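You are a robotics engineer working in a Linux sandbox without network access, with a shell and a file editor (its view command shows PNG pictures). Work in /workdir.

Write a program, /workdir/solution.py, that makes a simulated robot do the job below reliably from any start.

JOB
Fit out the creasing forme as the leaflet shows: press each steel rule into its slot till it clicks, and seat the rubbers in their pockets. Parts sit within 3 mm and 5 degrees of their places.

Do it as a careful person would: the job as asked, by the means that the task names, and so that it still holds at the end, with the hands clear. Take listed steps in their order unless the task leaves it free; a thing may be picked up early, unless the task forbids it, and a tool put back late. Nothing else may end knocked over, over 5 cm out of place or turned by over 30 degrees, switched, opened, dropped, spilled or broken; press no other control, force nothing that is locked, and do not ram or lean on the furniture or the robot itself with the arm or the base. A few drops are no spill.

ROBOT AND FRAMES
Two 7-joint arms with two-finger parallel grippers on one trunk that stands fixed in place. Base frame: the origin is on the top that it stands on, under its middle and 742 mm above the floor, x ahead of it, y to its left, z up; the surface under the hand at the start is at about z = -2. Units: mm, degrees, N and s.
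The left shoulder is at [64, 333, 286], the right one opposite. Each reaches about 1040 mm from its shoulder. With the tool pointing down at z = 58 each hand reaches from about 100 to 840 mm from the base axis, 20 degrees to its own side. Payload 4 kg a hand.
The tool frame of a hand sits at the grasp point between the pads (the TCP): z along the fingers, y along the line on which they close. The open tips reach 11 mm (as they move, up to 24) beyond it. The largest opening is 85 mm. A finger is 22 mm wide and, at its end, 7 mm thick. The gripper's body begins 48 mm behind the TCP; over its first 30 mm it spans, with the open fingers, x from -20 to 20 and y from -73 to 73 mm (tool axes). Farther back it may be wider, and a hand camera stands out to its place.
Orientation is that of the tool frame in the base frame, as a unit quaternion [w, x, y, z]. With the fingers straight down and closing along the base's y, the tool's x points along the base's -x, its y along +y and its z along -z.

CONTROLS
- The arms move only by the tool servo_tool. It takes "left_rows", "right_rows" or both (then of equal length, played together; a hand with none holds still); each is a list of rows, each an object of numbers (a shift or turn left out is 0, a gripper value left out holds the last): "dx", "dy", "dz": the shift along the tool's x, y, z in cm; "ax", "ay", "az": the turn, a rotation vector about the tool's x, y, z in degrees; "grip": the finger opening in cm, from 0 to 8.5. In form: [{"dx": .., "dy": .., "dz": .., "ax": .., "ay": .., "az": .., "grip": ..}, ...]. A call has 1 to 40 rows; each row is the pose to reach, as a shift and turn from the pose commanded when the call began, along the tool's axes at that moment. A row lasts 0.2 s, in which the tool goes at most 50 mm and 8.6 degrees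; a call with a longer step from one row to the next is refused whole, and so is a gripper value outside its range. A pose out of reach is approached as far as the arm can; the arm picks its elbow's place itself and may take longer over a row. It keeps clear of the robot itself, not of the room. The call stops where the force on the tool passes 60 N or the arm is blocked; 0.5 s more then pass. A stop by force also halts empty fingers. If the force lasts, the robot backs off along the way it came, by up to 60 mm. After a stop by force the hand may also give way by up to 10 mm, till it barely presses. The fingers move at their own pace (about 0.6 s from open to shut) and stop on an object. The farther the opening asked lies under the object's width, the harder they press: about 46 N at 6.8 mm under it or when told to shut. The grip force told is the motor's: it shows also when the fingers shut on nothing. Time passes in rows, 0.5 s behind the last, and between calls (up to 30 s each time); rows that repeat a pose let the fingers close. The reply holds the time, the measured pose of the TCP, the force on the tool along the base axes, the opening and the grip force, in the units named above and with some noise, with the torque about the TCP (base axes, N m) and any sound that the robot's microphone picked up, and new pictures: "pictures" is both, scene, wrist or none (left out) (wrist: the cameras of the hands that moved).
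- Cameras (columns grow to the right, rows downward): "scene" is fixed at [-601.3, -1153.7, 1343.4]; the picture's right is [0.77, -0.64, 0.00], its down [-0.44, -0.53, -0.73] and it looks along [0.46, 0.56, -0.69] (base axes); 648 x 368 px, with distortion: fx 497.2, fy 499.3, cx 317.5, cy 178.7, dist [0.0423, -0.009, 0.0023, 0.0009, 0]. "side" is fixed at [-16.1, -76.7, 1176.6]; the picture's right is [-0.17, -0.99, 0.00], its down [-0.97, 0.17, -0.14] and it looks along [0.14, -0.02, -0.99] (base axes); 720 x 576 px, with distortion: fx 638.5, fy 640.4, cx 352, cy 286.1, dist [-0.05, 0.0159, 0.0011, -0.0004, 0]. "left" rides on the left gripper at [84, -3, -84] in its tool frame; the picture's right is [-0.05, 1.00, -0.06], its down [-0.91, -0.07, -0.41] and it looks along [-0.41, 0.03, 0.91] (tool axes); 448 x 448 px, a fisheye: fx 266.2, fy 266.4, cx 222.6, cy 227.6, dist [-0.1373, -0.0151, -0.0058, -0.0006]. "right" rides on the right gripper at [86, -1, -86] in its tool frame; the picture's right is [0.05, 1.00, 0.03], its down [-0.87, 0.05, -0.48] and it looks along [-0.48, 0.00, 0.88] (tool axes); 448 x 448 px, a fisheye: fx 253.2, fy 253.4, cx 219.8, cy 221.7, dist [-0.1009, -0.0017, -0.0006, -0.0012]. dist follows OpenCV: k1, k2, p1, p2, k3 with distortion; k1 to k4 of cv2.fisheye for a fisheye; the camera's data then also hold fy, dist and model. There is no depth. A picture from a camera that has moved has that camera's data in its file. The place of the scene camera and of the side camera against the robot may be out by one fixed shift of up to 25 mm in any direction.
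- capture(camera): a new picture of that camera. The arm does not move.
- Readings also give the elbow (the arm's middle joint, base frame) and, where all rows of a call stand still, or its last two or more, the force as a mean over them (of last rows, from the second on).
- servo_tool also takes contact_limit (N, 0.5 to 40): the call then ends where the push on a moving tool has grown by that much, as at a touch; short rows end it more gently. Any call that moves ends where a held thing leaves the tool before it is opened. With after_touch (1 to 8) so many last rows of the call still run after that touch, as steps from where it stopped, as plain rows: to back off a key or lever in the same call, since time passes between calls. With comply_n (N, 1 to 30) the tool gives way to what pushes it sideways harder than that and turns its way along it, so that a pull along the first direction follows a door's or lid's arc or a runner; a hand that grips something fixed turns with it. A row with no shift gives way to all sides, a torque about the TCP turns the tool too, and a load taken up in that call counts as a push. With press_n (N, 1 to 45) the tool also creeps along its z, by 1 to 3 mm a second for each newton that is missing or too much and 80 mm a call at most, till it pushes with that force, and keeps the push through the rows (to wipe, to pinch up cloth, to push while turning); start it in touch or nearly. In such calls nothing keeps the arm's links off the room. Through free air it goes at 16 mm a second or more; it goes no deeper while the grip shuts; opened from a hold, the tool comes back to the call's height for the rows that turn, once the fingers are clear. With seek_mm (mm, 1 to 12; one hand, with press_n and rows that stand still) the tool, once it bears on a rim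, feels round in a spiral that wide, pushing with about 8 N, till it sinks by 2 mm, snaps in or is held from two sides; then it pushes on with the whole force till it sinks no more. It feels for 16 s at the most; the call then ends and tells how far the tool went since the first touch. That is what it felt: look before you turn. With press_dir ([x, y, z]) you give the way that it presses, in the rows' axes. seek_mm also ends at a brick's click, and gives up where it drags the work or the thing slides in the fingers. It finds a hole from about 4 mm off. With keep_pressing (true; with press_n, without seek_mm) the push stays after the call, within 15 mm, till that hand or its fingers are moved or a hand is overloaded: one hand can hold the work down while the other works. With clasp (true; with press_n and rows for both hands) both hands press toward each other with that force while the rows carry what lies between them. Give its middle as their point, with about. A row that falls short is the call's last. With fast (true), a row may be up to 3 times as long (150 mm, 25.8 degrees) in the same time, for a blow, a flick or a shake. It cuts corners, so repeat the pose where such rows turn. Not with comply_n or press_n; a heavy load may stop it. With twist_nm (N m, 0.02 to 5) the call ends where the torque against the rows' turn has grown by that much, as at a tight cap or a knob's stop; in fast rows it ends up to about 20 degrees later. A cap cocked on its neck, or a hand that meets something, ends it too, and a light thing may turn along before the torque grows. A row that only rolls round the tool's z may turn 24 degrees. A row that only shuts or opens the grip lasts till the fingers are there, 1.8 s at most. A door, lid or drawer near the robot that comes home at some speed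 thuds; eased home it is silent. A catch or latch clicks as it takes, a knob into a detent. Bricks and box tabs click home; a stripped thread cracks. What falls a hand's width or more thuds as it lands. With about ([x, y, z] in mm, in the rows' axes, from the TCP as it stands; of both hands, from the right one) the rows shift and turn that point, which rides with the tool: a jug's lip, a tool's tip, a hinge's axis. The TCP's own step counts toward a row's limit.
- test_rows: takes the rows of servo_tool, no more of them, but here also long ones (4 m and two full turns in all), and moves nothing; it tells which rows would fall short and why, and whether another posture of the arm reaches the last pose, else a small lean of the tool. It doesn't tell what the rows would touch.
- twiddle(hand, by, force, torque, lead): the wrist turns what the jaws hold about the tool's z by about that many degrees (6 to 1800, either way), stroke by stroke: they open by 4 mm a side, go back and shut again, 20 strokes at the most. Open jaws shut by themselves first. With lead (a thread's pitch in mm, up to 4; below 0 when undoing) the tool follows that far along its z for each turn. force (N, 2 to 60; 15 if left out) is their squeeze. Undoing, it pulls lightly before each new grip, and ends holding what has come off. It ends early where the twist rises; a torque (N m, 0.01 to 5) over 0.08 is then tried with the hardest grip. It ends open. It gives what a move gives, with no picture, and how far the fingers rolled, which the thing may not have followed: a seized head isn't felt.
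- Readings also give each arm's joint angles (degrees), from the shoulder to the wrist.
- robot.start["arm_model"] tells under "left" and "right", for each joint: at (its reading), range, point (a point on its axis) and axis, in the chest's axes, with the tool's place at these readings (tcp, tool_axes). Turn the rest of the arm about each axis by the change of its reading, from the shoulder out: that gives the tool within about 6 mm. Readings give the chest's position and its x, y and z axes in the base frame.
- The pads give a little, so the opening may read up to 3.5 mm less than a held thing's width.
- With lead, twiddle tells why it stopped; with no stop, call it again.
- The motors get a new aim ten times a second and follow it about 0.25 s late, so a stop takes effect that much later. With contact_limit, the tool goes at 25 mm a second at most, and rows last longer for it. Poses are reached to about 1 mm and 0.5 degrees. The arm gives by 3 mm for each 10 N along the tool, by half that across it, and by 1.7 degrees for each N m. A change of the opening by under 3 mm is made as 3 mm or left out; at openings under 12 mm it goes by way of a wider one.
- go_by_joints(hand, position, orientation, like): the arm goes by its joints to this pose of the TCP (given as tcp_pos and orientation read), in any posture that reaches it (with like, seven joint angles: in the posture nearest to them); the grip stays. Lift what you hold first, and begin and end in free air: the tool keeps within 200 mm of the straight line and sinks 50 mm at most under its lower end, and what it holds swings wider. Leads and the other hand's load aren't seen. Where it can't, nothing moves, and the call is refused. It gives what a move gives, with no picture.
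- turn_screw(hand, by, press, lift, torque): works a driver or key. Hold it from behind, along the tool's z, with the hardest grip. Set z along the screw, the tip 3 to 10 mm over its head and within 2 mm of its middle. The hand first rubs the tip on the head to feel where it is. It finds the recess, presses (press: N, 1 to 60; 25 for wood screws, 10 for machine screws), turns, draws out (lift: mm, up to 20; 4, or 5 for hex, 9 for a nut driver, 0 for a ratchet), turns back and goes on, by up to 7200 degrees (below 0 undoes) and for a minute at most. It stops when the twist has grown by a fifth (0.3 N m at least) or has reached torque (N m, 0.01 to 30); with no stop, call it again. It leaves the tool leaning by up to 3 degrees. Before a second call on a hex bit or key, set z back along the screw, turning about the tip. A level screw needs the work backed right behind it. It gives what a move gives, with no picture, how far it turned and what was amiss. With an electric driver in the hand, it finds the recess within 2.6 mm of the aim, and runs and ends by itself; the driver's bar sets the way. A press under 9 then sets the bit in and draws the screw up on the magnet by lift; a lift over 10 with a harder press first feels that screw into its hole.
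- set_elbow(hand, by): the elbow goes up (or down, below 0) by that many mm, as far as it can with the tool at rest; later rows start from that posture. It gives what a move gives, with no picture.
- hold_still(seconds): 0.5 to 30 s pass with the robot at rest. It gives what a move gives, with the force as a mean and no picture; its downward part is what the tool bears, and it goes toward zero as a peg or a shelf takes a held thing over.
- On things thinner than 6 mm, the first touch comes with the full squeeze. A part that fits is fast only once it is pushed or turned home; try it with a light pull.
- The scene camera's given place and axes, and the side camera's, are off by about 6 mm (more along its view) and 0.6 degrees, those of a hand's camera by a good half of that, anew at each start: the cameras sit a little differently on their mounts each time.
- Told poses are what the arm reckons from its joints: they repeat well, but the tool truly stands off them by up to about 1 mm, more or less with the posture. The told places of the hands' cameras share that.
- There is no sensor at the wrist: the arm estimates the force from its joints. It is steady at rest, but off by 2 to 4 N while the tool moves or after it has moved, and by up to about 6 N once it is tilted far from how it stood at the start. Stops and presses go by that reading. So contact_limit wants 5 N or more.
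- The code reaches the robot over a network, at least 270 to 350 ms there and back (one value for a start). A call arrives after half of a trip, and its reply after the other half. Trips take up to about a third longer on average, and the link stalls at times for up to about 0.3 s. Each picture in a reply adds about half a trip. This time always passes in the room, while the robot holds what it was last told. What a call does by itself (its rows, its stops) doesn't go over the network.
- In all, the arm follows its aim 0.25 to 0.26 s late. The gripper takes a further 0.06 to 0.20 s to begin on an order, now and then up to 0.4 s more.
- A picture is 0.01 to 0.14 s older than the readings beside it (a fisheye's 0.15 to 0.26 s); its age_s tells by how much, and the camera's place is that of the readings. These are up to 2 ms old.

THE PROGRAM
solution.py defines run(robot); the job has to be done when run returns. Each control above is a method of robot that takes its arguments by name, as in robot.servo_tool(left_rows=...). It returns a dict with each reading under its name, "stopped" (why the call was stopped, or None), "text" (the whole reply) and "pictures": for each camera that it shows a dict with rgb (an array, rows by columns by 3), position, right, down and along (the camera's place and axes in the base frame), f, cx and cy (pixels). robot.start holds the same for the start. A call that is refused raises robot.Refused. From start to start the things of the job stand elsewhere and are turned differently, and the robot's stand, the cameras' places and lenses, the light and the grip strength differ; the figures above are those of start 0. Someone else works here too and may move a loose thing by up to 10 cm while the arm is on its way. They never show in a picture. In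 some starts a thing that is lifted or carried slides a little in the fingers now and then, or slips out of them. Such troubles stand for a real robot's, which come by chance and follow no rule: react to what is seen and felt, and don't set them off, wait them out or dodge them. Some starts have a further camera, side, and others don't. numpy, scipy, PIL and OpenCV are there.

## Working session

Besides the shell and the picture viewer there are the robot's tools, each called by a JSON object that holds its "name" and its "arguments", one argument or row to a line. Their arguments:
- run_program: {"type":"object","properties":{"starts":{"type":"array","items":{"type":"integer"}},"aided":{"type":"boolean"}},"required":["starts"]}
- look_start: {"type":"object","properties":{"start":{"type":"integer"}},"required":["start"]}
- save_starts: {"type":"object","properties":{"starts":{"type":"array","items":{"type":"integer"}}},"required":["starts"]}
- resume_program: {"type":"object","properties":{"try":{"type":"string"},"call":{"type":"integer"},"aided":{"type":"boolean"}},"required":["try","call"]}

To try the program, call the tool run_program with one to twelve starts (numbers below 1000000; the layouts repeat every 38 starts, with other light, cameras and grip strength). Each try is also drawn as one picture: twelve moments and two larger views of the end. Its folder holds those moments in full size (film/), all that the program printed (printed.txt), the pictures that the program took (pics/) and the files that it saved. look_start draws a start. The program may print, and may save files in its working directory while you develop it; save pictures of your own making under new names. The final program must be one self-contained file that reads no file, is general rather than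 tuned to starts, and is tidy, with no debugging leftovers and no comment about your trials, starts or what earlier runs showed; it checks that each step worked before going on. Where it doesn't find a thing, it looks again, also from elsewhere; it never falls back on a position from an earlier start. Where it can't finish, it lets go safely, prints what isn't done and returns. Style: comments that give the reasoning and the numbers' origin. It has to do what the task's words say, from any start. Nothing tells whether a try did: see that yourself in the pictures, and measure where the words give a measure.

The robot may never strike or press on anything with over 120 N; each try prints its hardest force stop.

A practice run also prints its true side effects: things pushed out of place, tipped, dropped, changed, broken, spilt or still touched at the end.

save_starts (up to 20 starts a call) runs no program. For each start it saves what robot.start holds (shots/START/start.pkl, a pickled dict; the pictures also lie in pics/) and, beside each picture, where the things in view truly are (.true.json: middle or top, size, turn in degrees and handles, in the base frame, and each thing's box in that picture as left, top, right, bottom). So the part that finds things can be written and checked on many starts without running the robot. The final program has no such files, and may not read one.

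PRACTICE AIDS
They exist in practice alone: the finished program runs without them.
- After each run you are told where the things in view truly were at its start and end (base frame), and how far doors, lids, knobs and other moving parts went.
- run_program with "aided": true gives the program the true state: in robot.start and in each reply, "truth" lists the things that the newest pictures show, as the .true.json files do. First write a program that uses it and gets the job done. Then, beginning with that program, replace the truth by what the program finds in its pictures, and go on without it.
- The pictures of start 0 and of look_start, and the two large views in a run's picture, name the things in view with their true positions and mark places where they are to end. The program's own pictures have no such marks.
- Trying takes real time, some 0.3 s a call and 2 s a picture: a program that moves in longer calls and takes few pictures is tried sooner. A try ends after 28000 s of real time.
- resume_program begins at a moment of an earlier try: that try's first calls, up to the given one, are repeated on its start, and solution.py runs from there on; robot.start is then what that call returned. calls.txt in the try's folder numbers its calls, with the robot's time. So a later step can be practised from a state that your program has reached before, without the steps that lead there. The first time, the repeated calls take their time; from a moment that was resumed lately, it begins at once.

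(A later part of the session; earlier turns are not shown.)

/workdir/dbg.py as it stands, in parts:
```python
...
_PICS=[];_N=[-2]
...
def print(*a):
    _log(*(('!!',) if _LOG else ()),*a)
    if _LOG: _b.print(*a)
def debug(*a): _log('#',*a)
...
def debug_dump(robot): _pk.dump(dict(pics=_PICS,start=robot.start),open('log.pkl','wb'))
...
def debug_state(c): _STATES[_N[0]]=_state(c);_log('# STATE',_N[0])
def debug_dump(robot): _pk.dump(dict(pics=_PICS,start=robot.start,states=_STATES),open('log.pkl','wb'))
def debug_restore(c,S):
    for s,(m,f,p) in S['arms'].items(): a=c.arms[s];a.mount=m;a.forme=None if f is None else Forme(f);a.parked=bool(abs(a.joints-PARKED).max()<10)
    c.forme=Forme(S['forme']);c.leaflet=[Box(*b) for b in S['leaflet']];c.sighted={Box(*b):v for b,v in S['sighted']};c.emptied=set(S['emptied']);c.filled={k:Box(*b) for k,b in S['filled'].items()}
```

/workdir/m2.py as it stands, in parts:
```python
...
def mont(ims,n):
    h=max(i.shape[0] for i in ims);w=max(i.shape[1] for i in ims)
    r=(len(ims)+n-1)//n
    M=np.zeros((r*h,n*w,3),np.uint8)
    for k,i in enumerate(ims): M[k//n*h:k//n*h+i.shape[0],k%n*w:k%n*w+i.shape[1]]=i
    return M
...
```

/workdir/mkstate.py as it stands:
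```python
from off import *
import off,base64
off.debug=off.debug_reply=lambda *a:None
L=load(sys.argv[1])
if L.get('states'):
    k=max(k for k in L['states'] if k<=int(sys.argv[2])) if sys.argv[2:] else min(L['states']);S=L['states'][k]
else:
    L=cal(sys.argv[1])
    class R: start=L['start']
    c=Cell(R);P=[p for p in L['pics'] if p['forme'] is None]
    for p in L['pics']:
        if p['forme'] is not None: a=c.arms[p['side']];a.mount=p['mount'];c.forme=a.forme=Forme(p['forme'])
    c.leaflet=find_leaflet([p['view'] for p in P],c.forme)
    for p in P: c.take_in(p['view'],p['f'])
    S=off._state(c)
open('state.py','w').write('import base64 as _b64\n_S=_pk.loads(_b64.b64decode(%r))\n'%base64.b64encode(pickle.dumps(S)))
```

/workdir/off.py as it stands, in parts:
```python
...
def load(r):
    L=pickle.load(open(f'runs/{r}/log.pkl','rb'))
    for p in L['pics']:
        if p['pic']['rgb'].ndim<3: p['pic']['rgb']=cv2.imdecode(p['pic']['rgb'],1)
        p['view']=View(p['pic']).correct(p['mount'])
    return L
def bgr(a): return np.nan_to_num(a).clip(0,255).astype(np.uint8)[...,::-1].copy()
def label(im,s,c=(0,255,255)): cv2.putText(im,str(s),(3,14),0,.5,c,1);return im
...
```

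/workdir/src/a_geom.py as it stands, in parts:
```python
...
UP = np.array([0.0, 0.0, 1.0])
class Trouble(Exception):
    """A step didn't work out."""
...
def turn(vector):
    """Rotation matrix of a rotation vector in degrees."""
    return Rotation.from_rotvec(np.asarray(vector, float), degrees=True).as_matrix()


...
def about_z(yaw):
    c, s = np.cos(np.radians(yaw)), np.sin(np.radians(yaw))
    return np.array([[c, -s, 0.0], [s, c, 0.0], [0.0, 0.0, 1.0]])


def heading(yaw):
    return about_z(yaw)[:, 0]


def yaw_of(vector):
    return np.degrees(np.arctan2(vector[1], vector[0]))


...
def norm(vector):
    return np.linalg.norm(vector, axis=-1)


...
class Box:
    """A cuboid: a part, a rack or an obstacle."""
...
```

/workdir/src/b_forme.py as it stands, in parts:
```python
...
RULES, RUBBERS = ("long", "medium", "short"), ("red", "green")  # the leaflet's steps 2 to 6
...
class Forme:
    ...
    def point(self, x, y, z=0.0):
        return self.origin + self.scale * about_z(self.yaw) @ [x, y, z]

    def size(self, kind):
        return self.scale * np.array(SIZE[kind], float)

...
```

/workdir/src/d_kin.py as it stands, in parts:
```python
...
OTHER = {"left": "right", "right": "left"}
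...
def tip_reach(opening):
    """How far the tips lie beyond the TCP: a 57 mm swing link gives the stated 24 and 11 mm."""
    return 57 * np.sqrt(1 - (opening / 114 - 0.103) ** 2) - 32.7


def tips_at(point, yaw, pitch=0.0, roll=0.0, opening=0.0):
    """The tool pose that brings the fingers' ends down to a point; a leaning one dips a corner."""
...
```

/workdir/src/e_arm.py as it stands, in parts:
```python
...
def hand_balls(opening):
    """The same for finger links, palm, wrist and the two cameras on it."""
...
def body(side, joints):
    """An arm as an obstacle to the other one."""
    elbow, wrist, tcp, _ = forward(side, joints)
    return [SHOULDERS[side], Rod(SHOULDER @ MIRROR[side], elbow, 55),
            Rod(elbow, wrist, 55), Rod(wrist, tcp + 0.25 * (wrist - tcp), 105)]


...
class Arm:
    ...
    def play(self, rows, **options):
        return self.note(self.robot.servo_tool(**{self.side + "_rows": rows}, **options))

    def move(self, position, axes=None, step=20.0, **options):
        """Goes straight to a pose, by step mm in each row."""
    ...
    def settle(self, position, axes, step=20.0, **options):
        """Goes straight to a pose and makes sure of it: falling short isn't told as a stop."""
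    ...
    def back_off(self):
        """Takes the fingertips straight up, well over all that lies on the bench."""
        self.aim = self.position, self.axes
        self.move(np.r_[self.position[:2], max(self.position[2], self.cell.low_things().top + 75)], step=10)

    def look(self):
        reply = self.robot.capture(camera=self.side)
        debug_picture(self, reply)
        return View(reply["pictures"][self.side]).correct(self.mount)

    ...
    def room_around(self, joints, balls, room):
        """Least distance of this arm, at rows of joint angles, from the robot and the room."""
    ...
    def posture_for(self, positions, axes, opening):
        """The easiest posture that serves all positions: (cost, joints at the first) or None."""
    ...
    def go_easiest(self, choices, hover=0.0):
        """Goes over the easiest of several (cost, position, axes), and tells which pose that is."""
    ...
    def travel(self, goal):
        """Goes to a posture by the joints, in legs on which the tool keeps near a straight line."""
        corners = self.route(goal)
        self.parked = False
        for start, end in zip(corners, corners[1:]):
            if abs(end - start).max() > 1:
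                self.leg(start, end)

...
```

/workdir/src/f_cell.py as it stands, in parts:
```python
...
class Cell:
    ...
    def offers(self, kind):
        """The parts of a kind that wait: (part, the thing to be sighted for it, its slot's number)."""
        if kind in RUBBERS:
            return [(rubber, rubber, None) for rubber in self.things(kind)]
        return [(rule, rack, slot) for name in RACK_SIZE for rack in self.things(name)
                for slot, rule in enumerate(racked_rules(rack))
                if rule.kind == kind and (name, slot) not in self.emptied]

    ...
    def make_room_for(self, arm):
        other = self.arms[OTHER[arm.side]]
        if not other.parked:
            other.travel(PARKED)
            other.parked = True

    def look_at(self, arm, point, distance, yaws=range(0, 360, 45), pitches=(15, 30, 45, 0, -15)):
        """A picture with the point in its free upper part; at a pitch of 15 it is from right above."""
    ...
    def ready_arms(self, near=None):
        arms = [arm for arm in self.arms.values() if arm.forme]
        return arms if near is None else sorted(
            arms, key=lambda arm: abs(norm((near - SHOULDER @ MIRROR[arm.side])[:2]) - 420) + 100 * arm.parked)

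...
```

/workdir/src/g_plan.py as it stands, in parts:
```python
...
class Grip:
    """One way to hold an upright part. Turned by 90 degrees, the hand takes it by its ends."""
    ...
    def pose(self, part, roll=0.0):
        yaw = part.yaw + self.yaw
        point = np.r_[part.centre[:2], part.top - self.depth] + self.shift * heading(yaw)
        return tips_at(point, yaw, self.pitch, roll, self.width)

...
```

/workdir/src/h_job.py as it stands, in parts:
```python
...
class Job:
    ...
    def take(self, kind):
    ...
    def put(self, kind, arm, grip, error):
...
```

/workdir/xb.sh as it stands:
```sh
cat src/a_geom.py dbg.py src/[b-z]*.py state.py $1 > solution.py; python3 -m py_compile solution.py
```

```bash
cd /workdir && tail -7 runs/012_start3/log.txt | cut -c1-170; grep HELD runs/012_start3/log.txt | cut -c1-120; cat > x1.py <<'E'
def run(robot):
  try:
    j=Job(robot);c=j.cell;debug_restore(c,_S)
    f=c.forme
    for k in RULES:
        for r,t,s in c.offers(k):
            if min(norm(r.centre[:2]-p) for p in np.array([(300,344),(310,309),(321,275),(252,-197),(367,-203)]))<8: c.emptied.add((t.kind,s))
    spots=[('short',np.array([430,-330,f.table]),70),('medium',f.point(20,-143),5),('short',f.point(-25,110),0)]
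    for kind,p,yaw in spots:
      try:
        arm,grip,e=j.take(kind)
        pos,ax=arm.go_easiest([(0,*tips_at(p+38*UP,yaw+k,0,12)) for k in (0,180)],30)
        arm.move(pos,ax);arm.grip(30);arm.back_off();arm.grip(85)
      except Trouble as t: print(t)
    for p in (np.array([482,257,f.table]),f.point(0,70),f.point(20,-90),spots[0][1]):
        arm=c.ready_arms(p)[0];arm.grip(85)
        c.look_at(arm,p,200);y=yaw_of(arm.axes[:,0])
        c.look_at(arm,p,200,[y+70,y+100,y+130],(-10,45))
        c.look_at(arm,p,200,[y-70,y-100,y-130],(-10,45))
    debug_state(c)
  finally: debug_dump(robot)
E
sh xb.sh x1.py
```

```text
# SEEN [0.66 0.44 0.  ] 0.19881114657013654 0.9705882352941176 1.0803095994868703
  88 207.6 l move<settle<take [ 248.3 -288.    55.5] y86.4 t0 g 13.6 F [0.2 0.4 1.3]  
  89 209.4 l move<settle<take [ 248.5 -287.8   40.7] y86.4 t0 g 13.6 F [0.7 0.7 0.9]  
  90 210.8 l grip<take [ 248.5 -287.9   41.1] y86.9 t0 g 1.9 F [0.9 0.4 0.8]  
  91 212.6 l move<take [ 248.4 -288.4   55.6] y86.9 t0 g 1.9 F [0.3 0.9 0.1]  
  92 214.2 l move<take [ 248.3 -287.8   96.6] y86.9 t0 g 0.0 F [-0.6  0.5 -0.5] stopped in row 5 (left hand): the held thing left the tool; the comman 
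  93 picture 13 take 
  13 picture 1 take  HELD long  [ 2.41  0.41 28.31] yaw 0 tilt 0
  15 picture 2 put  HELD long  [ 1.74  0.22 28.2 ] yaw 0 tilt 0
  19 picture 3 put  HELD long  [ 1.85  0.54 28.29] yaw 0 tilt 1
  34 picture 5 take  HELD long  [-0.87 -0.01 30.31] yaw 0 tilt 1
  49 picture 7 take  HELD mediu [-0.54  0.82 27.8 ] yaw -0 tilt 0
  64 picture 9 take  HELD mediu [ 1.15 -1.17 28.1 ] yaw 0 tilt 0
  78 picture 11 take  HELD long  [-0.46  0.29 29.98] yaw 0 tilt 0
```

{"name": "resume_program", "arguments": {
  "try": "012_start3",
  "call": 93,
  "aided": true
}}

```text
start 3: the program ran to its end; ended at 388 s after 76 calls; force stops 0; side effects: none; picture: runs/013_start3/film.png
truly, at the start (base frame, mm): ejection rubber middle [607.0, 330.0, 1.0], turned 157.0 degrees; ejection rubber middle [292.0, 452.0, 1.0], turned -115.0 degrees; ejection rubber middle [108.0, 258.0, 1.0], turned 66.0 degrees; ejection rubber middle [400.0, 384.0, 1.0], turned 158.0 degrees; ejection rubber middle [151.0, -198.0, 1.0], turned -60.0 degrees; ejection rubber middle [475.0, -179.0, 1.0], turned -132.0 degrees; long creasing rule middle [300.0, 344.0, 13.0], turned 107.0 degrees; long creasing rule middle [310.0, 309.0, 13.0], turned 107.0 degrees; long creasing rule middle [321.0, 275.0, 13.0], turned 107.0 degrees; long creasing rule middle [331.0, 240.0, 13.0], turned 107.0 degrees; medium creasing rule middle [252.0, -197.0, 13.0], turned 87.0 degrees; medium creasing rule middle [290.0, -199.0, 13.0], turned 87.0 degrees; medium creasing rule middle [328.0, -201.0, 13.0], turned 87.0 degrees; medium creasing rule middle [367.0, -203.0, 13.0], turned 87.0 degrees; short creasing rule middle [248.0, -288.0, 13.0], turned 87.0 degrees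; short creasing rule middle [286.0, -290.0, 13.0], turned 87.0 degrees
truly, at the end (base frame, mm): ejection rubber middle [607.0, 330.0, 1.0], turned 157.0 degrees; ejection rubber middle [292.0, 452.0, 1.0], turned -115.0 degrees; ejection rubber middle [108.0, 258.0, 1.0], turned 66.0 degrees; ejection rubber middle [400.0, 384.0, 1.0], turned 158.0 degrees; ejection rubber middle [151.0, -198.0, 1.0], turned -60.0 degrees; ejection rubber middle [475.0, -179.0, 1.0], turned -132.0 degrees; long creasing rule middle [482.0, 257.0, -6.0], turned 105.0 degrees; long creasing rule middle [400.0, -17.0, 13.0], turned -142.0 degrees; long creasing rule middle [339.0, 152.0, 12.0], turned 92.0 degrees; long creasing rule middle [331.0, 240.0, 13.0], turned 107.0 degrees; medium creasing rule middle [286.0, 44.0, 13.0], turned -137.0 degrees; medium creasing rule middle [358.0, -136.0, 0.0], turned -175.0 degrees; medium creasing rule middle [329.0, -201.0, 13.0], turned 87.0 degrees; medium creasing rule middle [346.0, 171.0, 13.0], turned 2.0 degrees; short creasing rule middle [422.0, -330.0, -6.0], turned -107.0 degrees; short creasing rule middle [312.0, 131.0, 13.0], turned -1.0 degrees
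```

```bash
cd /workdir; cat > vp.py <<'E'
from off import *
# usage: vp.py cols zoom [y0] run:pic,pic ...
cols=int(sys.argv[1]);z=float(sys.argv[2]);ims=[];y0=130;A=sys.argv[3:]
if ':' not in A[0]: y0=int(A.pop(0))
for a in A:
    r,ks=a.split(':');L=load(r)
    for k in ks.split(','):
        im=bgr(L['pics'][int(k)]['view'].rgb)
        if z>1.3: im=im[y0:y0+220,114:334]
        ims.append(label(cv2.resize(im,None,fx=z,fy=z,interpolation=cv2.INTER_CUBIC),r[4:]+':'+k))
cv2.imwrite('v/a.png',mont(ims,cols))
E
python3 vp.py 4 1.8 80 013_start3:-12,-9,-6,-3,-11,-8,-5,-2,-10,-7,-4,-1
```

```text
(no output)
```

View /workdir/v/a.png

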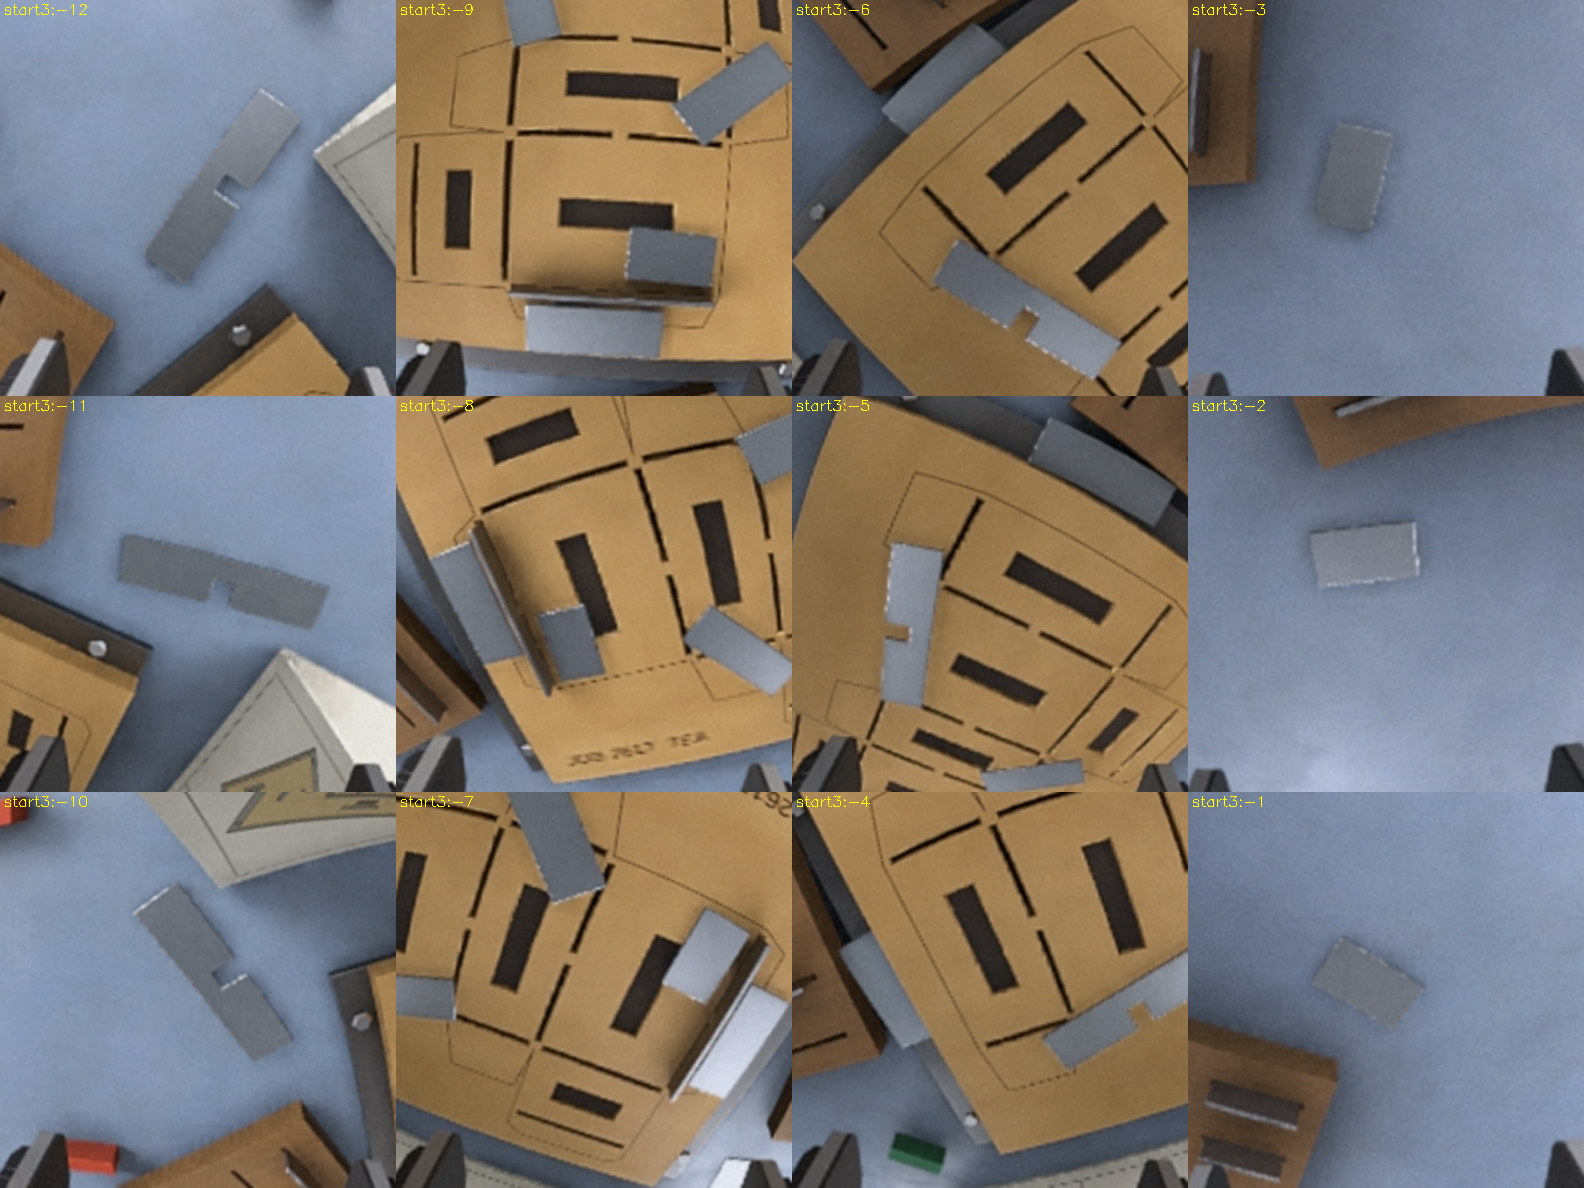

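```bash
cd /workdir && tail -2 runs/013_start3/calls.txt; python3 mkstate.py 013_start3; python3 - <<'E'
from off import *
L=load('013_start3')
for t in L['pics'][-6]['truth']:
    if 'rule' in t['name']: print(t)
E
cat > x2.py <<'E'
def lying(c,kind,xy,z,yaw):
    return Box([*xy,z+1],about_z(yaw)@turn([90,0,0]),c.forme.size(kind),kind)
def meeting(giver,taker,offset,turned):
    best=np.inf,None,None
    for axes in Rotation.random(250,random_state=0).as_matrix():
        other=axes@turned
        if max(axes[2,2],other[2,2])>0.1: continue
        for place in np.array([[330,0,300],[420,0,420]]):
            first=giver.posture_for([place,place-100*axes[:,2]],axes,40)
            at=place+axes@offset
            second=first and taker.posture_for([at-120*other[:,2],at],other,14)
            if second and first[0]+second[0]<best[0] and taker.room_around(second[1],hand_balls(14),body(giver.side,first[1]))>0:
                best=first[0]+second[0],first[1],second[1]
    debug('meeting',best)
    return best[1:]
def rescue(j,rule,giver,pitch):
    c=j.cell;taker=c.arms[OTHER[giver.side]];c.make_room_for(giver)
    L,_,W=rule.size;cover=min(20,0.27*L)
    giver.grip(W+10)
    pt=rule.centre-UP+(cover-11-L/2)*rule.axes[:,0]
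    pos,ax=giver.go_easiest([(0,*tips_at(pt,rule.yaw+k,0,0,W+10)) for k in (0,180)],60)
    giver.settle(pos+6*UP,ax);giver.move(pos-4*UP,ax,1,contact_limit=6);debug('touch',giver.position-pos)
    giver.grip(0)
    held=Box([(rule.centre-giver.position)@ax[:,0],0,tip_reach(W)-1],ax.T@rule.axes,rule.size,rule.kind)
    giver.move(pos+70*UP,ax,6);giver.look()
    if giver.opening<15: raise Trouble('no pinch')
    grip=Grip(rule,180,pitch,0,-max(0,cover-L/2+16),12)
    p,R=grip.pose(Box([0,0,0],np.eye(3),rule.size))
    offset,turned=held.centre+held.axes@p,held.axes@R
    a,b=meeting(giver,taker,offset,turned)
    taker.grip(14);giver.travel(a);taker.travel(b);taker.look()
    at,axes=giver.position+giver.axes@offset,giver.axes@turned
    taker.settle(at-25*axes[:,2],axes,contact_limit=10);taker.settle(at,axes,3,contact_limit=10);giver.look()
    taker.grip(0);giver.grip(W+14)
    giver.move(giver.position+giver.axes@(-50*held.axes[:,0]-[0,0,100]),step=10);taker.look()
    c.make_room_for(taker)
    j.put(rule.kind,taker,grip,np.zeros(3))
def run(robot):
  try:
    j=Job(robot);c=j.cell;debug_restore(c,_S);f=c.forme
    r=c.arms['right'];c.make_room_for(r);r.grip(0)
    pos,ax=r.go_easiest([(0,*tips_at(np.array([312,131,f.origin[2]+2]),k)) for k in (0,180)],60)
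    r.settle(pos+6*UP,ax);r.move(pos-4*UP,ax,1,contact_limit=6);debug('touch',r.position-pos)
    r.move(r.position+[0,-30,0],step=3,press_n=6);r.back_off();r.look();debug([t for t in _PICS[-1]['truth'] if 'short' in t['name']])
    rescue(j,lying(c,'short',(422,-330),f.table,-107),r,0)
  finally: debug_dump(robot)
E
sh xb.sh x2.py
```

```text
168 387.1 s go_by_joints
169 387.4 s capture
{'name': 'long creasing rule', 'centre': [482.0, 257.0, -6.0], 'size': [2.0, 97.0, 25.0], 'yaw': 105.0, 'tilt': 90, 'foot_top_z': [-7.0, -5.0]}
{'name': 'long creasing rule', 'centre': [400.0, -17.0, 13.0], 'size': [2.0, 97.0, 25.0], 'yaw': -142.0, 'tilt': 90, 'foot_top_z': [12.0, 14.0]}
{'name': 'long creasing rule', 'centre': [339.0, 152.0, 12.0], 'size': [2.0, 97.0, 25.0], 'yaw': 92.0, 'tilt': 0, 'foot_top_z': [0.0, 25.0]}
{'name': 'long creasing rule', 'centre': [331.0, 240.0, 13.0], 'size': [2.0, 97.0, 25.0], 'yaw': 107.0, 'tilt': 0, 'foot_top_z': [0.0, 25.0]}
{'name': 'medium creasing rule', 'centre': [286.0, 44.0, 13.0], 'size': [68.0, 2.0, 25.0], 'yaw': -137.0, 'tilt': 90, 'foot_top_z': [12.0, 14.0]}
{'name': 'medium creasing rule', 'centre': [358.0, -136.0, 0.0], 'size': [68.0, 2.0, 25.0], 'yaw': -175.0, 'tilt': 90, 'foot_top_z': [-1.0, 2.0]}
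{'name': 'medium creasing rule', 'centre': [329.0, -201.0, 13.0], 'size': [68.0, 2.0, 25.0], 'yaw': 87.0, 'tilt': 0, 'foot_top_z': [0.0, 25.0]}
{'name': 'medium creasing rule', 'centre': [346.0, 171.0, 13.0], 'size': [68.0, 2.0, 25.0], 'yaw': 2.0, 'tilt': 90, 'foot_top_z': [12.0, 14.0]}
{'name': 'short creasing rule', 'centre': [422.0, -330.0, -6.0], 'size': [42.0, 2.0, 25.0], 'yaw': -107.0, 'tilt': 90, 'foot_top_z': [-7.0, -5.0]}
{'name': 'short creasing rule', 'centre': [312.0, 131.0, 13.0], 'size': [42.0, 2.0, 25.0], 'yaw': -1.0, 'tilt': 90, 'foot_top_z': [12.0, 14.0]}
```

{"name": "resume_program", "arguments": {
  "try": "013_start3",
  "call": 169,
  "aided": true
}}

```text
start 3: the program crashed; ended at 417 s after 14 calls; force stops 0; side effects: none; picture: runs/014_start3/film.png
truly, at the start (base frame, mm): ejection rubber middle [607.0, 330.0, 1.0], turned 157.0 degrees; ejection rubber middle [292.0, 452.0, 1.0], turned -115.0 degrees; ejection rubber middle [108.0, 258.0, 1.0], turned 66.0 degrees; ejection rubber middle [400.0, 384.0, 1.0], turned 158.0 degrees; ejection rubber middle [151.0, -198.0, 1.0], turned -60.0 degrees; ejection rubber middle [475.0, -179.0, 1.0], turned -132.0 degrees; long creasing rule middle [300.0, 344.0, 13.0], turned 107.0 degrees; long creasing rule middle [310.0, 309.0, 13.0], turned 107.0 degrees; long creasing rule middle [321.0, 275.0, 13.0], turned 107.0 degrees; long creasing rule middle [331.0, 240.0, 13.0], turned 107.0 degrees; medium creasing rule middle [252.0, -197.0, 13.0], turned 87.0 degrees; medium creasing rule middle [290.0, -199.0, 13.0], turned 87.0 degrees; medium creasing rule middle [328.0, -201.0, 13.0], turned 87.0 degrees; medium creasing rule middle [367.0, -203.0, 13.0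], turned 87.0 degrees; short creasing rule middle [248.0, -288.0, 13.0], turned 87.0 degrees; short creasing rule middle [286.0, -290.0, 13.0], turned 87.0 degrees
truly, at the end (base frame, mm): ejection rubber middle [607.0, 330.0, 1.0], turned 157.0 degrees; ejection rubber middle [292.0, 452.0, 1.0], turned -115.0 degrees; ejection rubber middle [108.0, 258.0, 1.0], turned 66.0 degrees; ejection rubber middle [400.0, 384.0, 1.0], turned 158.0 degrees; ejection rubber middle [151.0, -198.0, 1.0], turned -60.0 degrees; ejection rubber middle [475.0, -179.0, 1.0], turned -132.0 degrees; long creasing rule middle [482.0, 257.0, -6.0], turned 105.0 degrees; long creasing rule middle [400.0, -17.0, 13.0], turned -142.0 degrees; long creasing rule middle [339.0, 152.0, 12.0], turned 92.0 degrees; long creasing rule middle [331.0, 240.0, 13.0], turned 107.0 degrees; medium creasing rule middle [286.0, 44.0, 13.0], turned -137.0 degrees; medium creasing rule middle [358.0, -136.0, 0.0], turned -175.0 degrees; medium creasing rule middle [329.0, -201.0, 13.0], turned 87.0 degrees; medium creasing rule middle [346.0, 171.0, 13.0], turned 2.0 degrees; short creasing rule middle [431.0, -340.0, -6.0], turned -137.0 degrees; short creasing rule middle [313.0, 109.0, 13.0], turned 0.0 degrees
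Traceback (most recent call last):
  File "solution.py", line 1272, in run
    rescue(j,lying(c,'short',(422,-330),f.table,-107),r,0)
    ~~~~~~^^^^^^^^^^^^^^^^^^^^^^^^^^^^^^^^^^^^^^^^^^^^^^^^
  File "solution.py", line 1253, in rescue
    if giver.opening<15: raise Trouble('no pinch')
                         ^^^^^^^^^^^^^^^^^^^^^^^^^
<run_path>.Trouble: no pinch
```

```bash
cd /workdir; sed -E 's/ +/ /g' runs/014_start3/log.txt | grep -v route | cut -c1-260
```

```text
 -1 387.4 l __init__<__init__<__init__ [156.8 712.9 453.3] y75.8 t0 g 85.1 F [-0.6 -1.3 0.5] 
 0 387.4 r __init__<__init__<__init__ [ 418.2 -334.6 107.4] y20.1 t10 g 85.1 F [ 0.3 0.7 -1.8] 
 1 389.4 r grip [ 418.2 -334.6 107.3] y20.1 t10 g 0.0 F [ 0.2 0.7 -1.8] 
 2 394.5 r leg<travel<go_easiest [312. 131.2 98.3] y179.9 t0 g 0.0 F [ 2.3 0. -0.7] 
 3 395.9 r move<settle [312.4 130.8 44.4] y179.9 t0 g 0.0 F [-0.2 0.2 0.1] 
 4 399.0 r move [311.8 131. 38. ] y179.8 t0 g 0.0 F [0.5 0.8 1.7] stopped in row 10 (right hand): the force on the tool changed by as mu 
# touch [-0.2 0. -0.5]
 5 401.8 r move [312.2 104.3 38.1] y179.9 t0 g 0.0 F [-1. 2.6 7.1] 
 6 404.0 r move<back_off [312.1 101.8 97.8] y179.8 t0 g 0.0 F [ 1.1 -0.8 -1.2] 
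 7 picture 0 
# [{'name': 'short creasing rule', 'centre': [422.0, -330.0, -6.0], 'size': [42.0, 2.0, 25.0], 'yaw': -107.0, 'tilt': 90, 'foot_top_z': [-7.0, -5.0]}, {'name': 'short creasing rule', 'centre': [313.0, 109.0, 13.0], 'size': [42.0, 2.0, 25.0], 'yaw': 0.0, 'tilt'
 8 406.1 r grip<rescue [311.9 101.5 97.3] y179.8 t0 g 34.7 F [ 1.1 -0.8 -1.2] 
 9 408.8 r leg<travel<go_easiest [ 427.8 -310.6 77.2] y72.8 t0 g 34.7 F [-0.6 -1. 0.2] 
 10 410.3 r move<settle<rescue [ 427.8 -309.9 22.6] y72.9 t0 g 34.7 F [0.1 0.3 1.1] 
 11 413.1 r move<rescue [ 427.7 -310. 16. ] y72.9 t0 g 34.7 F [0.2 0.7 1.7] stopped in row 10 (right hand): the force on the tool changed by as mu 
# touch [-0.37 0.15 -0.55]
 12 414.7 r grip<rescue [ 428.2 -310.4 17. ] y72.9 t0 g 24.3 F [-0.6 0.8 3.2] 
 13 416.4 r move<rescue [ 428. -309.7 45.6] y72.9 t0 g 0.0 F [ 0.8 0.4 -0.1] stopped in row 6 (right hand): the held thing left the tool; the comma 
 14 picture 1 rescue 
```

```bash
cd /workdir && cat > x3.py <<'E'
def run(robot):
  try:
    j=Job(robot);c=j.cell;debug_restore(c,_S);f=c.forme
    r=c.arms['right'];p=np.array([422,-330,0.])
    for shift,under,press in [(0,1.5,0),(0,3.5,0),(0,20,0),(20,1.5,0),(20,3.5,0),(20,3.5,12),(20,20,12),(20,1.5,12)]:
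        r.grip(35);r.look();t=min([t for t in _PICS[-1]['truth'] if 'short' in t['name']],key=lambda t:norm(t['centre']-p));p=np.array(t['centre']);yaw=t['yaw']
        pos,ax=r.go_easiest([(0,*tips_at(np.r_[p[:2],f.table]-shift*heading(yaw),yaw+k,0,0,35)) for k in (0,180)],60)
        r.settle(pos+4*UP,ax);r.move(pos-4*UP,ax,1,contact_limit=6)
        if press: r.play([{}]*2+[{'grip':(24.6-under)/10}]*5,press_n=press)
        else: r.grip(24.6-under)
        g=r.opening;a=r.move(pos+70*UP,ax,6)
        if not a['stopped']:
            b=r.move(pos+70*UP,ax@turn([30,0,0]));r.move(pos+70*UP,ax)
        debug('RESULT',shift,under,press,t['centre'],g,r.opening,a['right_grip_force'],r.position[2]-pos[2])
        if not a['stopped']: r.move(pos+3*UP,ax,10);r.grip(35)
        r.back_off()
  finally: debug_dump(robot)
E
sh xb.sh x3.py
```

```text
(no output)
```

{"name": "resume_program", "arguments": {
  "try": "013_start3",
  "call": 169,
  "aided": true
}}

```text
start 3: the program ran to its end; ended at 568 s after 94 calls; force stops 0; side effects: none; picture: runs/015_start3/film.png
truly, at the start (base frame, mm): ejection rubber middle [607.0, 330.0, 1.0], turned 157.0 degrees; ejection rubber middle [292.0, 452.0, 1.0], turned -115.0 degrees; ejection rubber middle [108.0, 258.0, 1.0], turned 66.0 degrees; ejection rubber middle [400.0, 384.0, 1.0], turned 158.0 degrees; ejection rubber middle [151.0, -198.0, 1.0], turned -60.0 degrees; ejection rubber middle [475.0, -179.0, 1.0], turned -132.0 degrees; long creasing rule middle [300.0, 344.0, 13.0], turned 107.0 degrees; long creasing rule middle [310.0, 309.0, 13.0], turned 107.0 degrees; long creasing rule middle [321.0, 275.0, 13.0], turned 107.0 degrees; long creasing rule middle [331.0, 240.0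, 13.0], turned 107.0 degrees; medium creasing rule middle [252.0, -197.0, 13.0], turned 87.0 degrees; medium creasing rule middle [290.0, -199.0, 13.0], turned 87.0 degrees; medium creasing rule middle [328.0, -201.0, 13.0], turned 87.0 degrees; medium creasing rule middle [367.0, -203.0, 13.0], turned 87.0 degrees; short creasing rule middle [248.0, -288.0, 13.0], turned 87.0 degrees; short creasing rule middle [286.0, -290.0, 13.0], turned 87.0 degrees
truly, at the end (base frame, mm): ejection rubber middle [607.0, 330.0, 1.0], turned 157.0 degrees; ejection rubber middle [292.0, 452.0, 1.0], turned -115.0 degrees; ejection rubber middle [108.0, 258.0, 1.0], turned 66.0 degrees; ejection rubber middle [400.0, 384.0, 1.0], turned 158.0 degrees; ejection rubber middle [151.0, -198.0, 1.0], turned -60.0 degrees; ejection rubber middle [475.0, -179.0, 1.0], turned -132.0 degrees; long creasing rule middle [482.0, 257.0, -6.0], turned 105.0 degrees; long creasing rule middle [400.0, -17.0, 13.0], turned -142.0 degrees; long creasing rule middle [339.0, 152.0, 12.0], turned 92.0 degrees; long creasing rule middle [331.0, 240.0, 13.0], turned 107.0 degrees; medium creasing rule middle [286.0, 44.0, 13.0], turned -137.0 degrees; medium creasing rule middle [358.0, -136.0, 0.0], turned -175.0 degrees; medium creasing rule middle [329.0, -201.0, 13.0], turned 87.0 degrees; medium creasing rule middle [346.0, 171.0, 13.0], turned 2.0 degrees; short creasing rule middle [425.0, -333.0, -6.0], turned -106.0 degrees; short creasing rule middle [312.0, 131.0, 13.0], turned -1.0 degrees
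```

```bash
cd /workdir; grep -E "RESULT|left the" runs/015_start3/log.txt | cut -c1-200
```

```text
# RESULT 0 1.5 0 [422.0, -330.0, -6.0] 24.3 24.3 5.4 70.48333365083653
# RESULT 0 3.5 0 [423.0, -330.0, -6.0] 24.3 24.3 17.0 70.78333365083652
# RESULT 0 20 0 [424.0, -330.0, -6.0] 24.3 24.3 38.7 69.28333365083652
# RESULT 20 1.5 0 [425.0, -331.0, -6.0] 24.8 24.8 4.7 70.08333365083652
# RESULT 20 3.5 0 [425.0, -331.0, -6.0] 24.3 24.3 16.5 69.38333365083653
# RESULT 20 3.5 12 [425.0, -331.0, -6.0] 24.3 24.3 17.3 69.08333365083652
# RESULT 20 20 12 [425.0, -332.0, -6.0] 24.3 24.3 39.0 70.18333365083653
  93 565.4 r move [ 431.1 -314.1   27.7] y72.9 t0 g 23.2 F [-0.3 -1.2  0.3] stopped in row 3 (right hand): the held thing left the tool; the comma 
# RESULT 20 1.5 12 [425.0, -333.0, -6.0] 24.3 23.2 0.1 11.183333650836527
```

```bash
cd /workdir && python3 - <<'E'
s=open('x2.py').read()
s=s[:s.index("def run(")].replace("    giver.grip(0)\n","    giver.grip(W-4.5)\n")
s+='''def run(robot):
  try:
    j=Job(robot);c=j.cell;debug_restore(c,_S);f=c.forme
    r=c.arms['right']
    for rule,pitch in [(lying(c,'short',(422,-330),f.table,-107),0),(lying(c,'medium',(286,44),f.origin[2],-137),30)]:
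        try: rescue(j,rule,r,pitch)
        except (Trouble,robot.Refused) as t: print(t);r.look();c.arms['left'].look()
  finally: debug_dump(robot)
'''
open('x2.py','w').write(s)
E
sh xb.sh x2.py
```

```text
(no output)
```

{"name": "resume_program", "arguments": {
  "try": "013_start3",
  "call": 169,
  "aided": true
}}

```text
start 3: the program ran to its end; ended at 472 s after 36 calls; force stops 0; side effects: none; picture: runs/016_start3/film.png
truly, at the start (base frame, mm): ejection rubber middle [607.0, 330.0, 1.0], turned 157.0 degrees; ejection rubber middle [292.0, 452.0, 1.0], turned -115.0 degrees; ejection rubber middle [108.0, 258.0, 1.0], turned 66.0 degrees; ejection rubber middle [400.0, 384.0, 1.0], turned 158.0 degrees; ejection rubber middle [151.0, -198.0, 1.0], turned -60.0 degrees; ejection rubber middle [475.0, -179.0, 1.0], turned -132.0 degrees; long creasing rule middle [300.0, 344.0, 13.0], turned 107.0 degrees; long creasing rule middle [310.0, 309.0, 13.0], turned 107.0 degrees; long creasing rule middle [321.0, 275.0, 13.0], turned 107.0 degrees; long creasing rule middle [331.0, 240.0, 13.0], turned 107.0 degrees; medium creasing rule middle [252.0, -197.0, 13.0], turned 87.0 degrees; medium creasing rule middle [290.0, -199.0, 13.0], turned 87.0 degrees; medium creasing rule middle [328.0, -201.0, 13.0], turned 87.0 degrees; medium creasing rule middle [367.0, -203.0, 13.0], turned 87.0 degrees; short creasing rule middle [248.0, -288.0, 13.0], turned 87.0 degrees; short creasing rule middle [286.0, -290.0, 13.0], turned 87.0 degrees
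truly, at the end (base frame, mm): ejection rubber middle [607.0, 330.0, 1.0], turned 157.0 degrees; ejection rubber middle [292.0, 452.0, 1.0], turned -115.0 degrees; ejection rubber middle [108.0, 258.0, 1.0], turned 66.0 degrees; ejection rubber middle [400.0, 384.0, 1.0], turned 158.0 degrees; ejection rubber middle [151.0, -198.0, 1.0], turned -60.0 degrees; ejection rubber middle [475.0, -179.0, 1.0], turned -132.0 degrees; long creasing rule middle [482.0, 257.0, -6.0], turned 105.0 degrees; long creasing rule middle [400.0, -17.0, 13.0], turned -142.0 degrees; long creasing rule middle [339.0, 152.0, 12.0], turned 92.0 degrees; long creasing rule middle [331.0, 240.0, 13.0], turned 107.0 degrees; medium creasing rule middle [331.0, 6.0, 13.0], turned -137.0 degrees; medium creasing rule middle [358.0, -136.0, 0.0], turned -175.0 degrees; medium creasing rule middle [329.0, -201.0, 13.0], turned 87.0 degrees; medium creasing rule middle [346.0, 171.0, 13.0], turned 2.0 degrees; short creasing rule middle [300.0, -78.0, 13.0], turned -96.0 degrees; short creasing rule middle [312.0, 131.0, 13.0], turned -1.0 degrees
the arm was stopped on its way
LOST on the way
```

```bash
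cd /workdir; sed -E 's/ +/ /g' runs/016_start3/log.txt | grep -v route | cut -c1-220
```

```text
 -1 387.4 l __init__<__init__<__init__ [156.7 712.9 453.1] y75.8 t0 g 85.1 F [-0.6 -1.3 0.5] 
 0 387.4 r __init__<__init__<__init__ [ 418.2 -334.6 107.7] y20.1 t10 g 85.1 F [ 0.3 0.7 -1.8] 
 1 389.2 r grip<rescue [ 418.2 -334.6 107.7] y20.1 t10 g 34.7 F [ 0.3 0.7 -1.8] 
 2 393.2 r leg<travel<go_easiest [ 428.1 -309.8 76.4] y73.0 t0 g 34.7 F [0.9 0.9 0.9] 
 3 394.7 r move<settle<rescue [ 428.1 -310. 22.3] y72.9 t0 g 34.7 F [0.5 0.4 1.8] 
 4 397.5 r move<rescue [ 428.4 -310.1 15.8] y72.9 t0 g 34.7 F [0. 0.1 1.7] stopped in row 10 (right hand): the force on the tool changed by as mu 
# touch [ 0.33 0.05 -0.75]
 5 398.9 r grip<rescue [ 428.4 -310.2 16.9] y72.9 t0 g 24.3 F [0.5 0.6 3.3] 
 6 402.1 r move<rescue [ 427.4 -310.3 85.8] y73.0 t0 g 24.3 F [ 0.1 -1.8 0.1] 
 7 picture 0 rescue HELD short [-21.63 -0.04 22.83] yaw -1 tilt 90
# meeting (np.float64(0.8323645829124111), array([ -1.37, 22.46, -52.54, 93.1 , -2.24, 66.79, -51.96]), array([-41.23, 22.48, -24.95, 127.36, -55.52, 81.67, 44.39]))
 8 404.8 l grip<rescue [156.7 712.9 453. ] y75.8 t0 g 13.6 F [-0.6 -1.2 0.3] 
 9 410.6 r leg<travel<rescue [387.1 -69.4 207.7] y20.5 t14 g 18.9 F [0. 0.4 0.1] stopped (right hand): the held thing left the tool; the commanded pose thud
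!! the arm was stopped on its way
 10 picture 1 
 11 picture 2 
 12 413.1 r grip<rescue [387.2 -69.4 206.5] y20.5 t14 g 34.7 F [-0.3 -0.1 0.3] 
 13 415.6 r leg<travel<go_easiest [305.3 62. 94.9] y42.8 t0 g 34.7 F [ 1.7 -1.6 0.4] 
 14 417.0 r move<settle<rescue [305.5 62.3 41.6] y42.8 t0 g 34.7 F [-0.1 -1.4 0.9] 
 15 420.1 r move<rescue [305.1 61.9 34.9] y42.8 t0 g 34.7 F [-0.5 -1.4 0.6] stopped in row 10 (right hand): the force on the tool changed by as mu 
# touch [-0.36 -0.25 -0.73]
 16 421.5 r grip<rescue [305.6 62.1 36.1] y42.8 t0 g 20.0 F [ 0.5 -1.7 2.3] 
 17 424.7 r move<rescue [304.8 62.2 105.2] y43.2 t0 g 19.5 F [-0.3 -0.7 -0.5] 
 18 picture 3 rescue 
# meeting (np.float64(0.6219547685105046), array([ 101.52, 21.26, 24.87, 104.41, 43.25, 69.46, -153.62]), array([-21.46, 46.92, -13.73, 100.86, -52.63, 96.89, 106.59]))
 19 426.9 l grip<rescue [156.6 712.9 453. ] y75.8 t0 g 13.6 F [-0.6 -1.2 0.3] 
 20 434.3 r leg<travel<rescue [330.3 0.2 299.8] y-66.8 t49 g 19.5 F [ 1.5 -1.3 0.2] 
 21 437.9 l leg<leg<travel [403.4 462.4 305.7] y-7.0 t43 g 13.6 F [-1.7 -1.4 1.4] 
 22 441.6 l leg<leg<travel [401.1 147.5 289.1] y-28.7 t85 g 13.6 F [-2.8 -1.6 -2.6] 
 23 picture 4 rescue 
 24 446.7 l move<settle<rescue [364. 61.3 279.8] y-28.4 t85 g 13.6 F [-4.7 -1.1 0.4] 
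 25 449.3 l move<settle<rescue [354.7 38.4 278. ] y-28.4 t85 g 13.6 F [-4.6 -1.5 -0.2] 
 26 picture 5 rescue 
 27 451.2 l grip<rescue [354.9 38.6 277.8] y-28.4 t85 g 0.0 F [-4.6 -1.4 -0.2] 
 28 453.1 r grip<rescue [330.3 0.2 299.8] y-66.8 t49 g 38.7 F [ 1.4 -1.3 0.2] 
 29 456.3 r move<rescue [274.1 -12.2 396.1] y-66.8 t49 g 38.7 F [ 1.5 -0.7 0.4] 
 30 picture 6 rescue 
 31 461.9 r leg<leg<travel [ 429.3 -399.9 398.1] y-67.0 t25 g 38.7 F [-0.1 -0.1 -0.3] 
 32 466.9 r leg<leg<travel [ 156.2 -713.3 452.9] y-76.1 t0 g 38.7 F [ 0.5 0.1 -0.4] 
 33 469.9 l leg<travel<put [444.9 125. 101.7] y-88.2 t30 g 0.0 F [-1.7 -0.7 1.1] 
 34 picture 7 put<rescue 
!! LOST on the way
 35 picture 8 
 36 picture 9 
```

```bash
cd /workdir && python3 vp.py 4 1.8 140 016_start3:0,3,4,5
```

```text
(no output)
```

View /workdir/v/a.png

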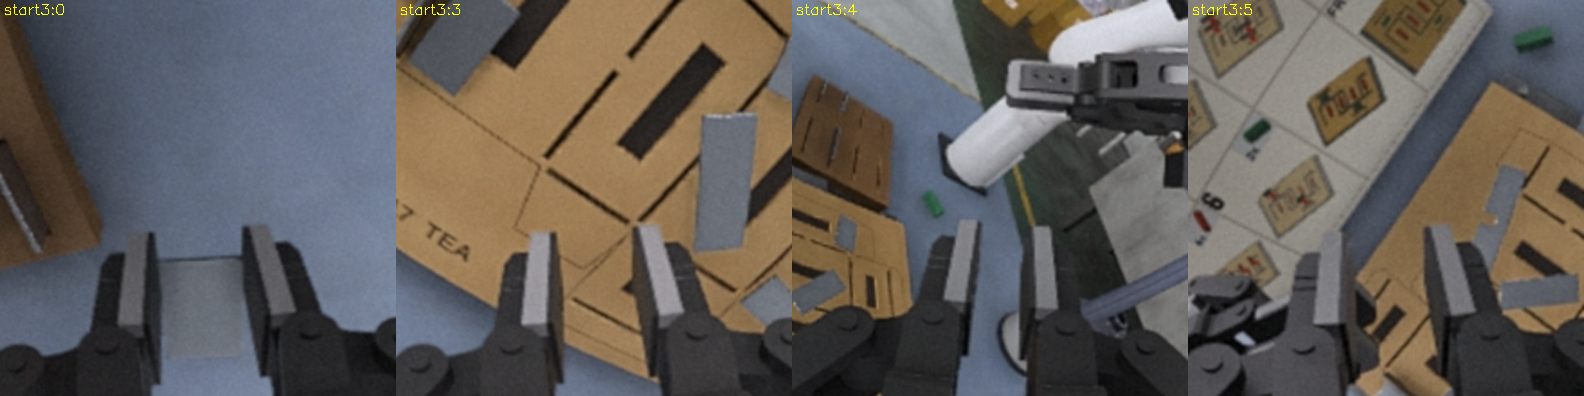

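```bash
cd /workdir && python3 - <<'E'
s=open('x2.py').read()
s=s[:s.index("def run(")].replace("giver.opening<15","giver.opening<W-1.5").replace("[[330,0,300],[420,0,420]]","[[330,0,150],[400,0,250]]")
s+='''def run(robot):
  try:
    j=Job(robot);c=j.cell;debug_restore(c,_S);f=c.forme
    r=c.arms['right']
    for kind,p,pitch in [('medium',(286,44,13),30),('short',(422,-330,0),0)]:
      for _ in range(3):
        c.look_at(r,np.array(p,float),250);t=min([t for t in _PICS[-1]['truth'] if kind in t['name']],key=lambda t:norm(np.array(t['centre'])-p));p=t['centre']
        try: rescue(j,lying(c,kind,p[:2],f.origin[2] if p[2]>8 else f.table,t['yaw']),r,pitch);break
        except (Trouble,robot.Refused) as t: print(t);p=np.r_[r.position[:2],0]
  finally: debug_dump(robot)
'''
open('x2.py','w').write(s)
E
sh xb.sh x2.py
```

```text
(no output)
```

{"name": "resume_program", "arguments": {
  "try": "013_start3",
  "call": 169,
  "aided": true
}}

```text
start 3: the program crashed; ended at 485 s after 40 calls; force stops 0; side effects: none; picture: runs/017_start3/film.png
truly, at the start (base frame, mm): ejection rubber middle [607.0, 330.0, 1.0], turned 157.0 degrees; ejection rubber middle [292.0, 452.0, 1.0], turned -115.0 degrees; ejection rubber middle [108.0, 258.0, 1.0], turned 66.0 degrees; ejection rubber middle [400.0, 384.0, 1.0], turned 158.0 degrees; ejection rubber middle [151.0, -198.0, 1.0], turned -60.0 degrees; ejection rubber middle [475.0, -179.0, 1.0], turned -132.0 degrees; long creasing rule middle [300.0, 344.0, 13.0], turned 107.0 degrees; long creasing rule middle [310.0, 309.0, 13.0], turned 107.0 degrees; long creasing rule middle [321.0, 275.0, 13.0], turned 107.0 degrees; long creasing rule middle [331.0, 240.0, 13.0], turned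 107.0 degrees; medium creasing rule middle [252.0, -197.0, 13.0], turned 87.0 degrees; medium creasing rule middle [290.0, -199.0, 13.0], turned 87.0 degrees; medium creasing rule middle [328.0, -201.0, 13.0], turned 87.0 degrees; medium creasing rule middle [367.0, -203.0, 13.0], turned 87.0 degrees; short creasing rule middle [248.0, -288.0, 13.0], turned 87.0 degrees; short creasing rule middle [286.0, -290.0, 13.0], turned 87.0 degrees
truly, at the end (base frame, mm): 
no snap (98, 84, 90)
Traceback (most recent call last):
  File "solution.py", line 1271, in run
    c.look_at(r,np.array(p,float),250);t=min([t for t in _PICS[-1]['truth'] if kind in t['name']],key=lambda t:norm(np.array(t['centre'])-p));p=t['centre']
                                         ~~~^^^^^^^^^^^^^^^^^^^^^^^^^^^^^^^^^^^^^^^^^^^^^^^^^^^^^^^^^^^^^^^^^^^^^^^^^^^^^^^^^^^^^^^^^^^^^^^^^
ValueError: min() iterable argument is empty
```

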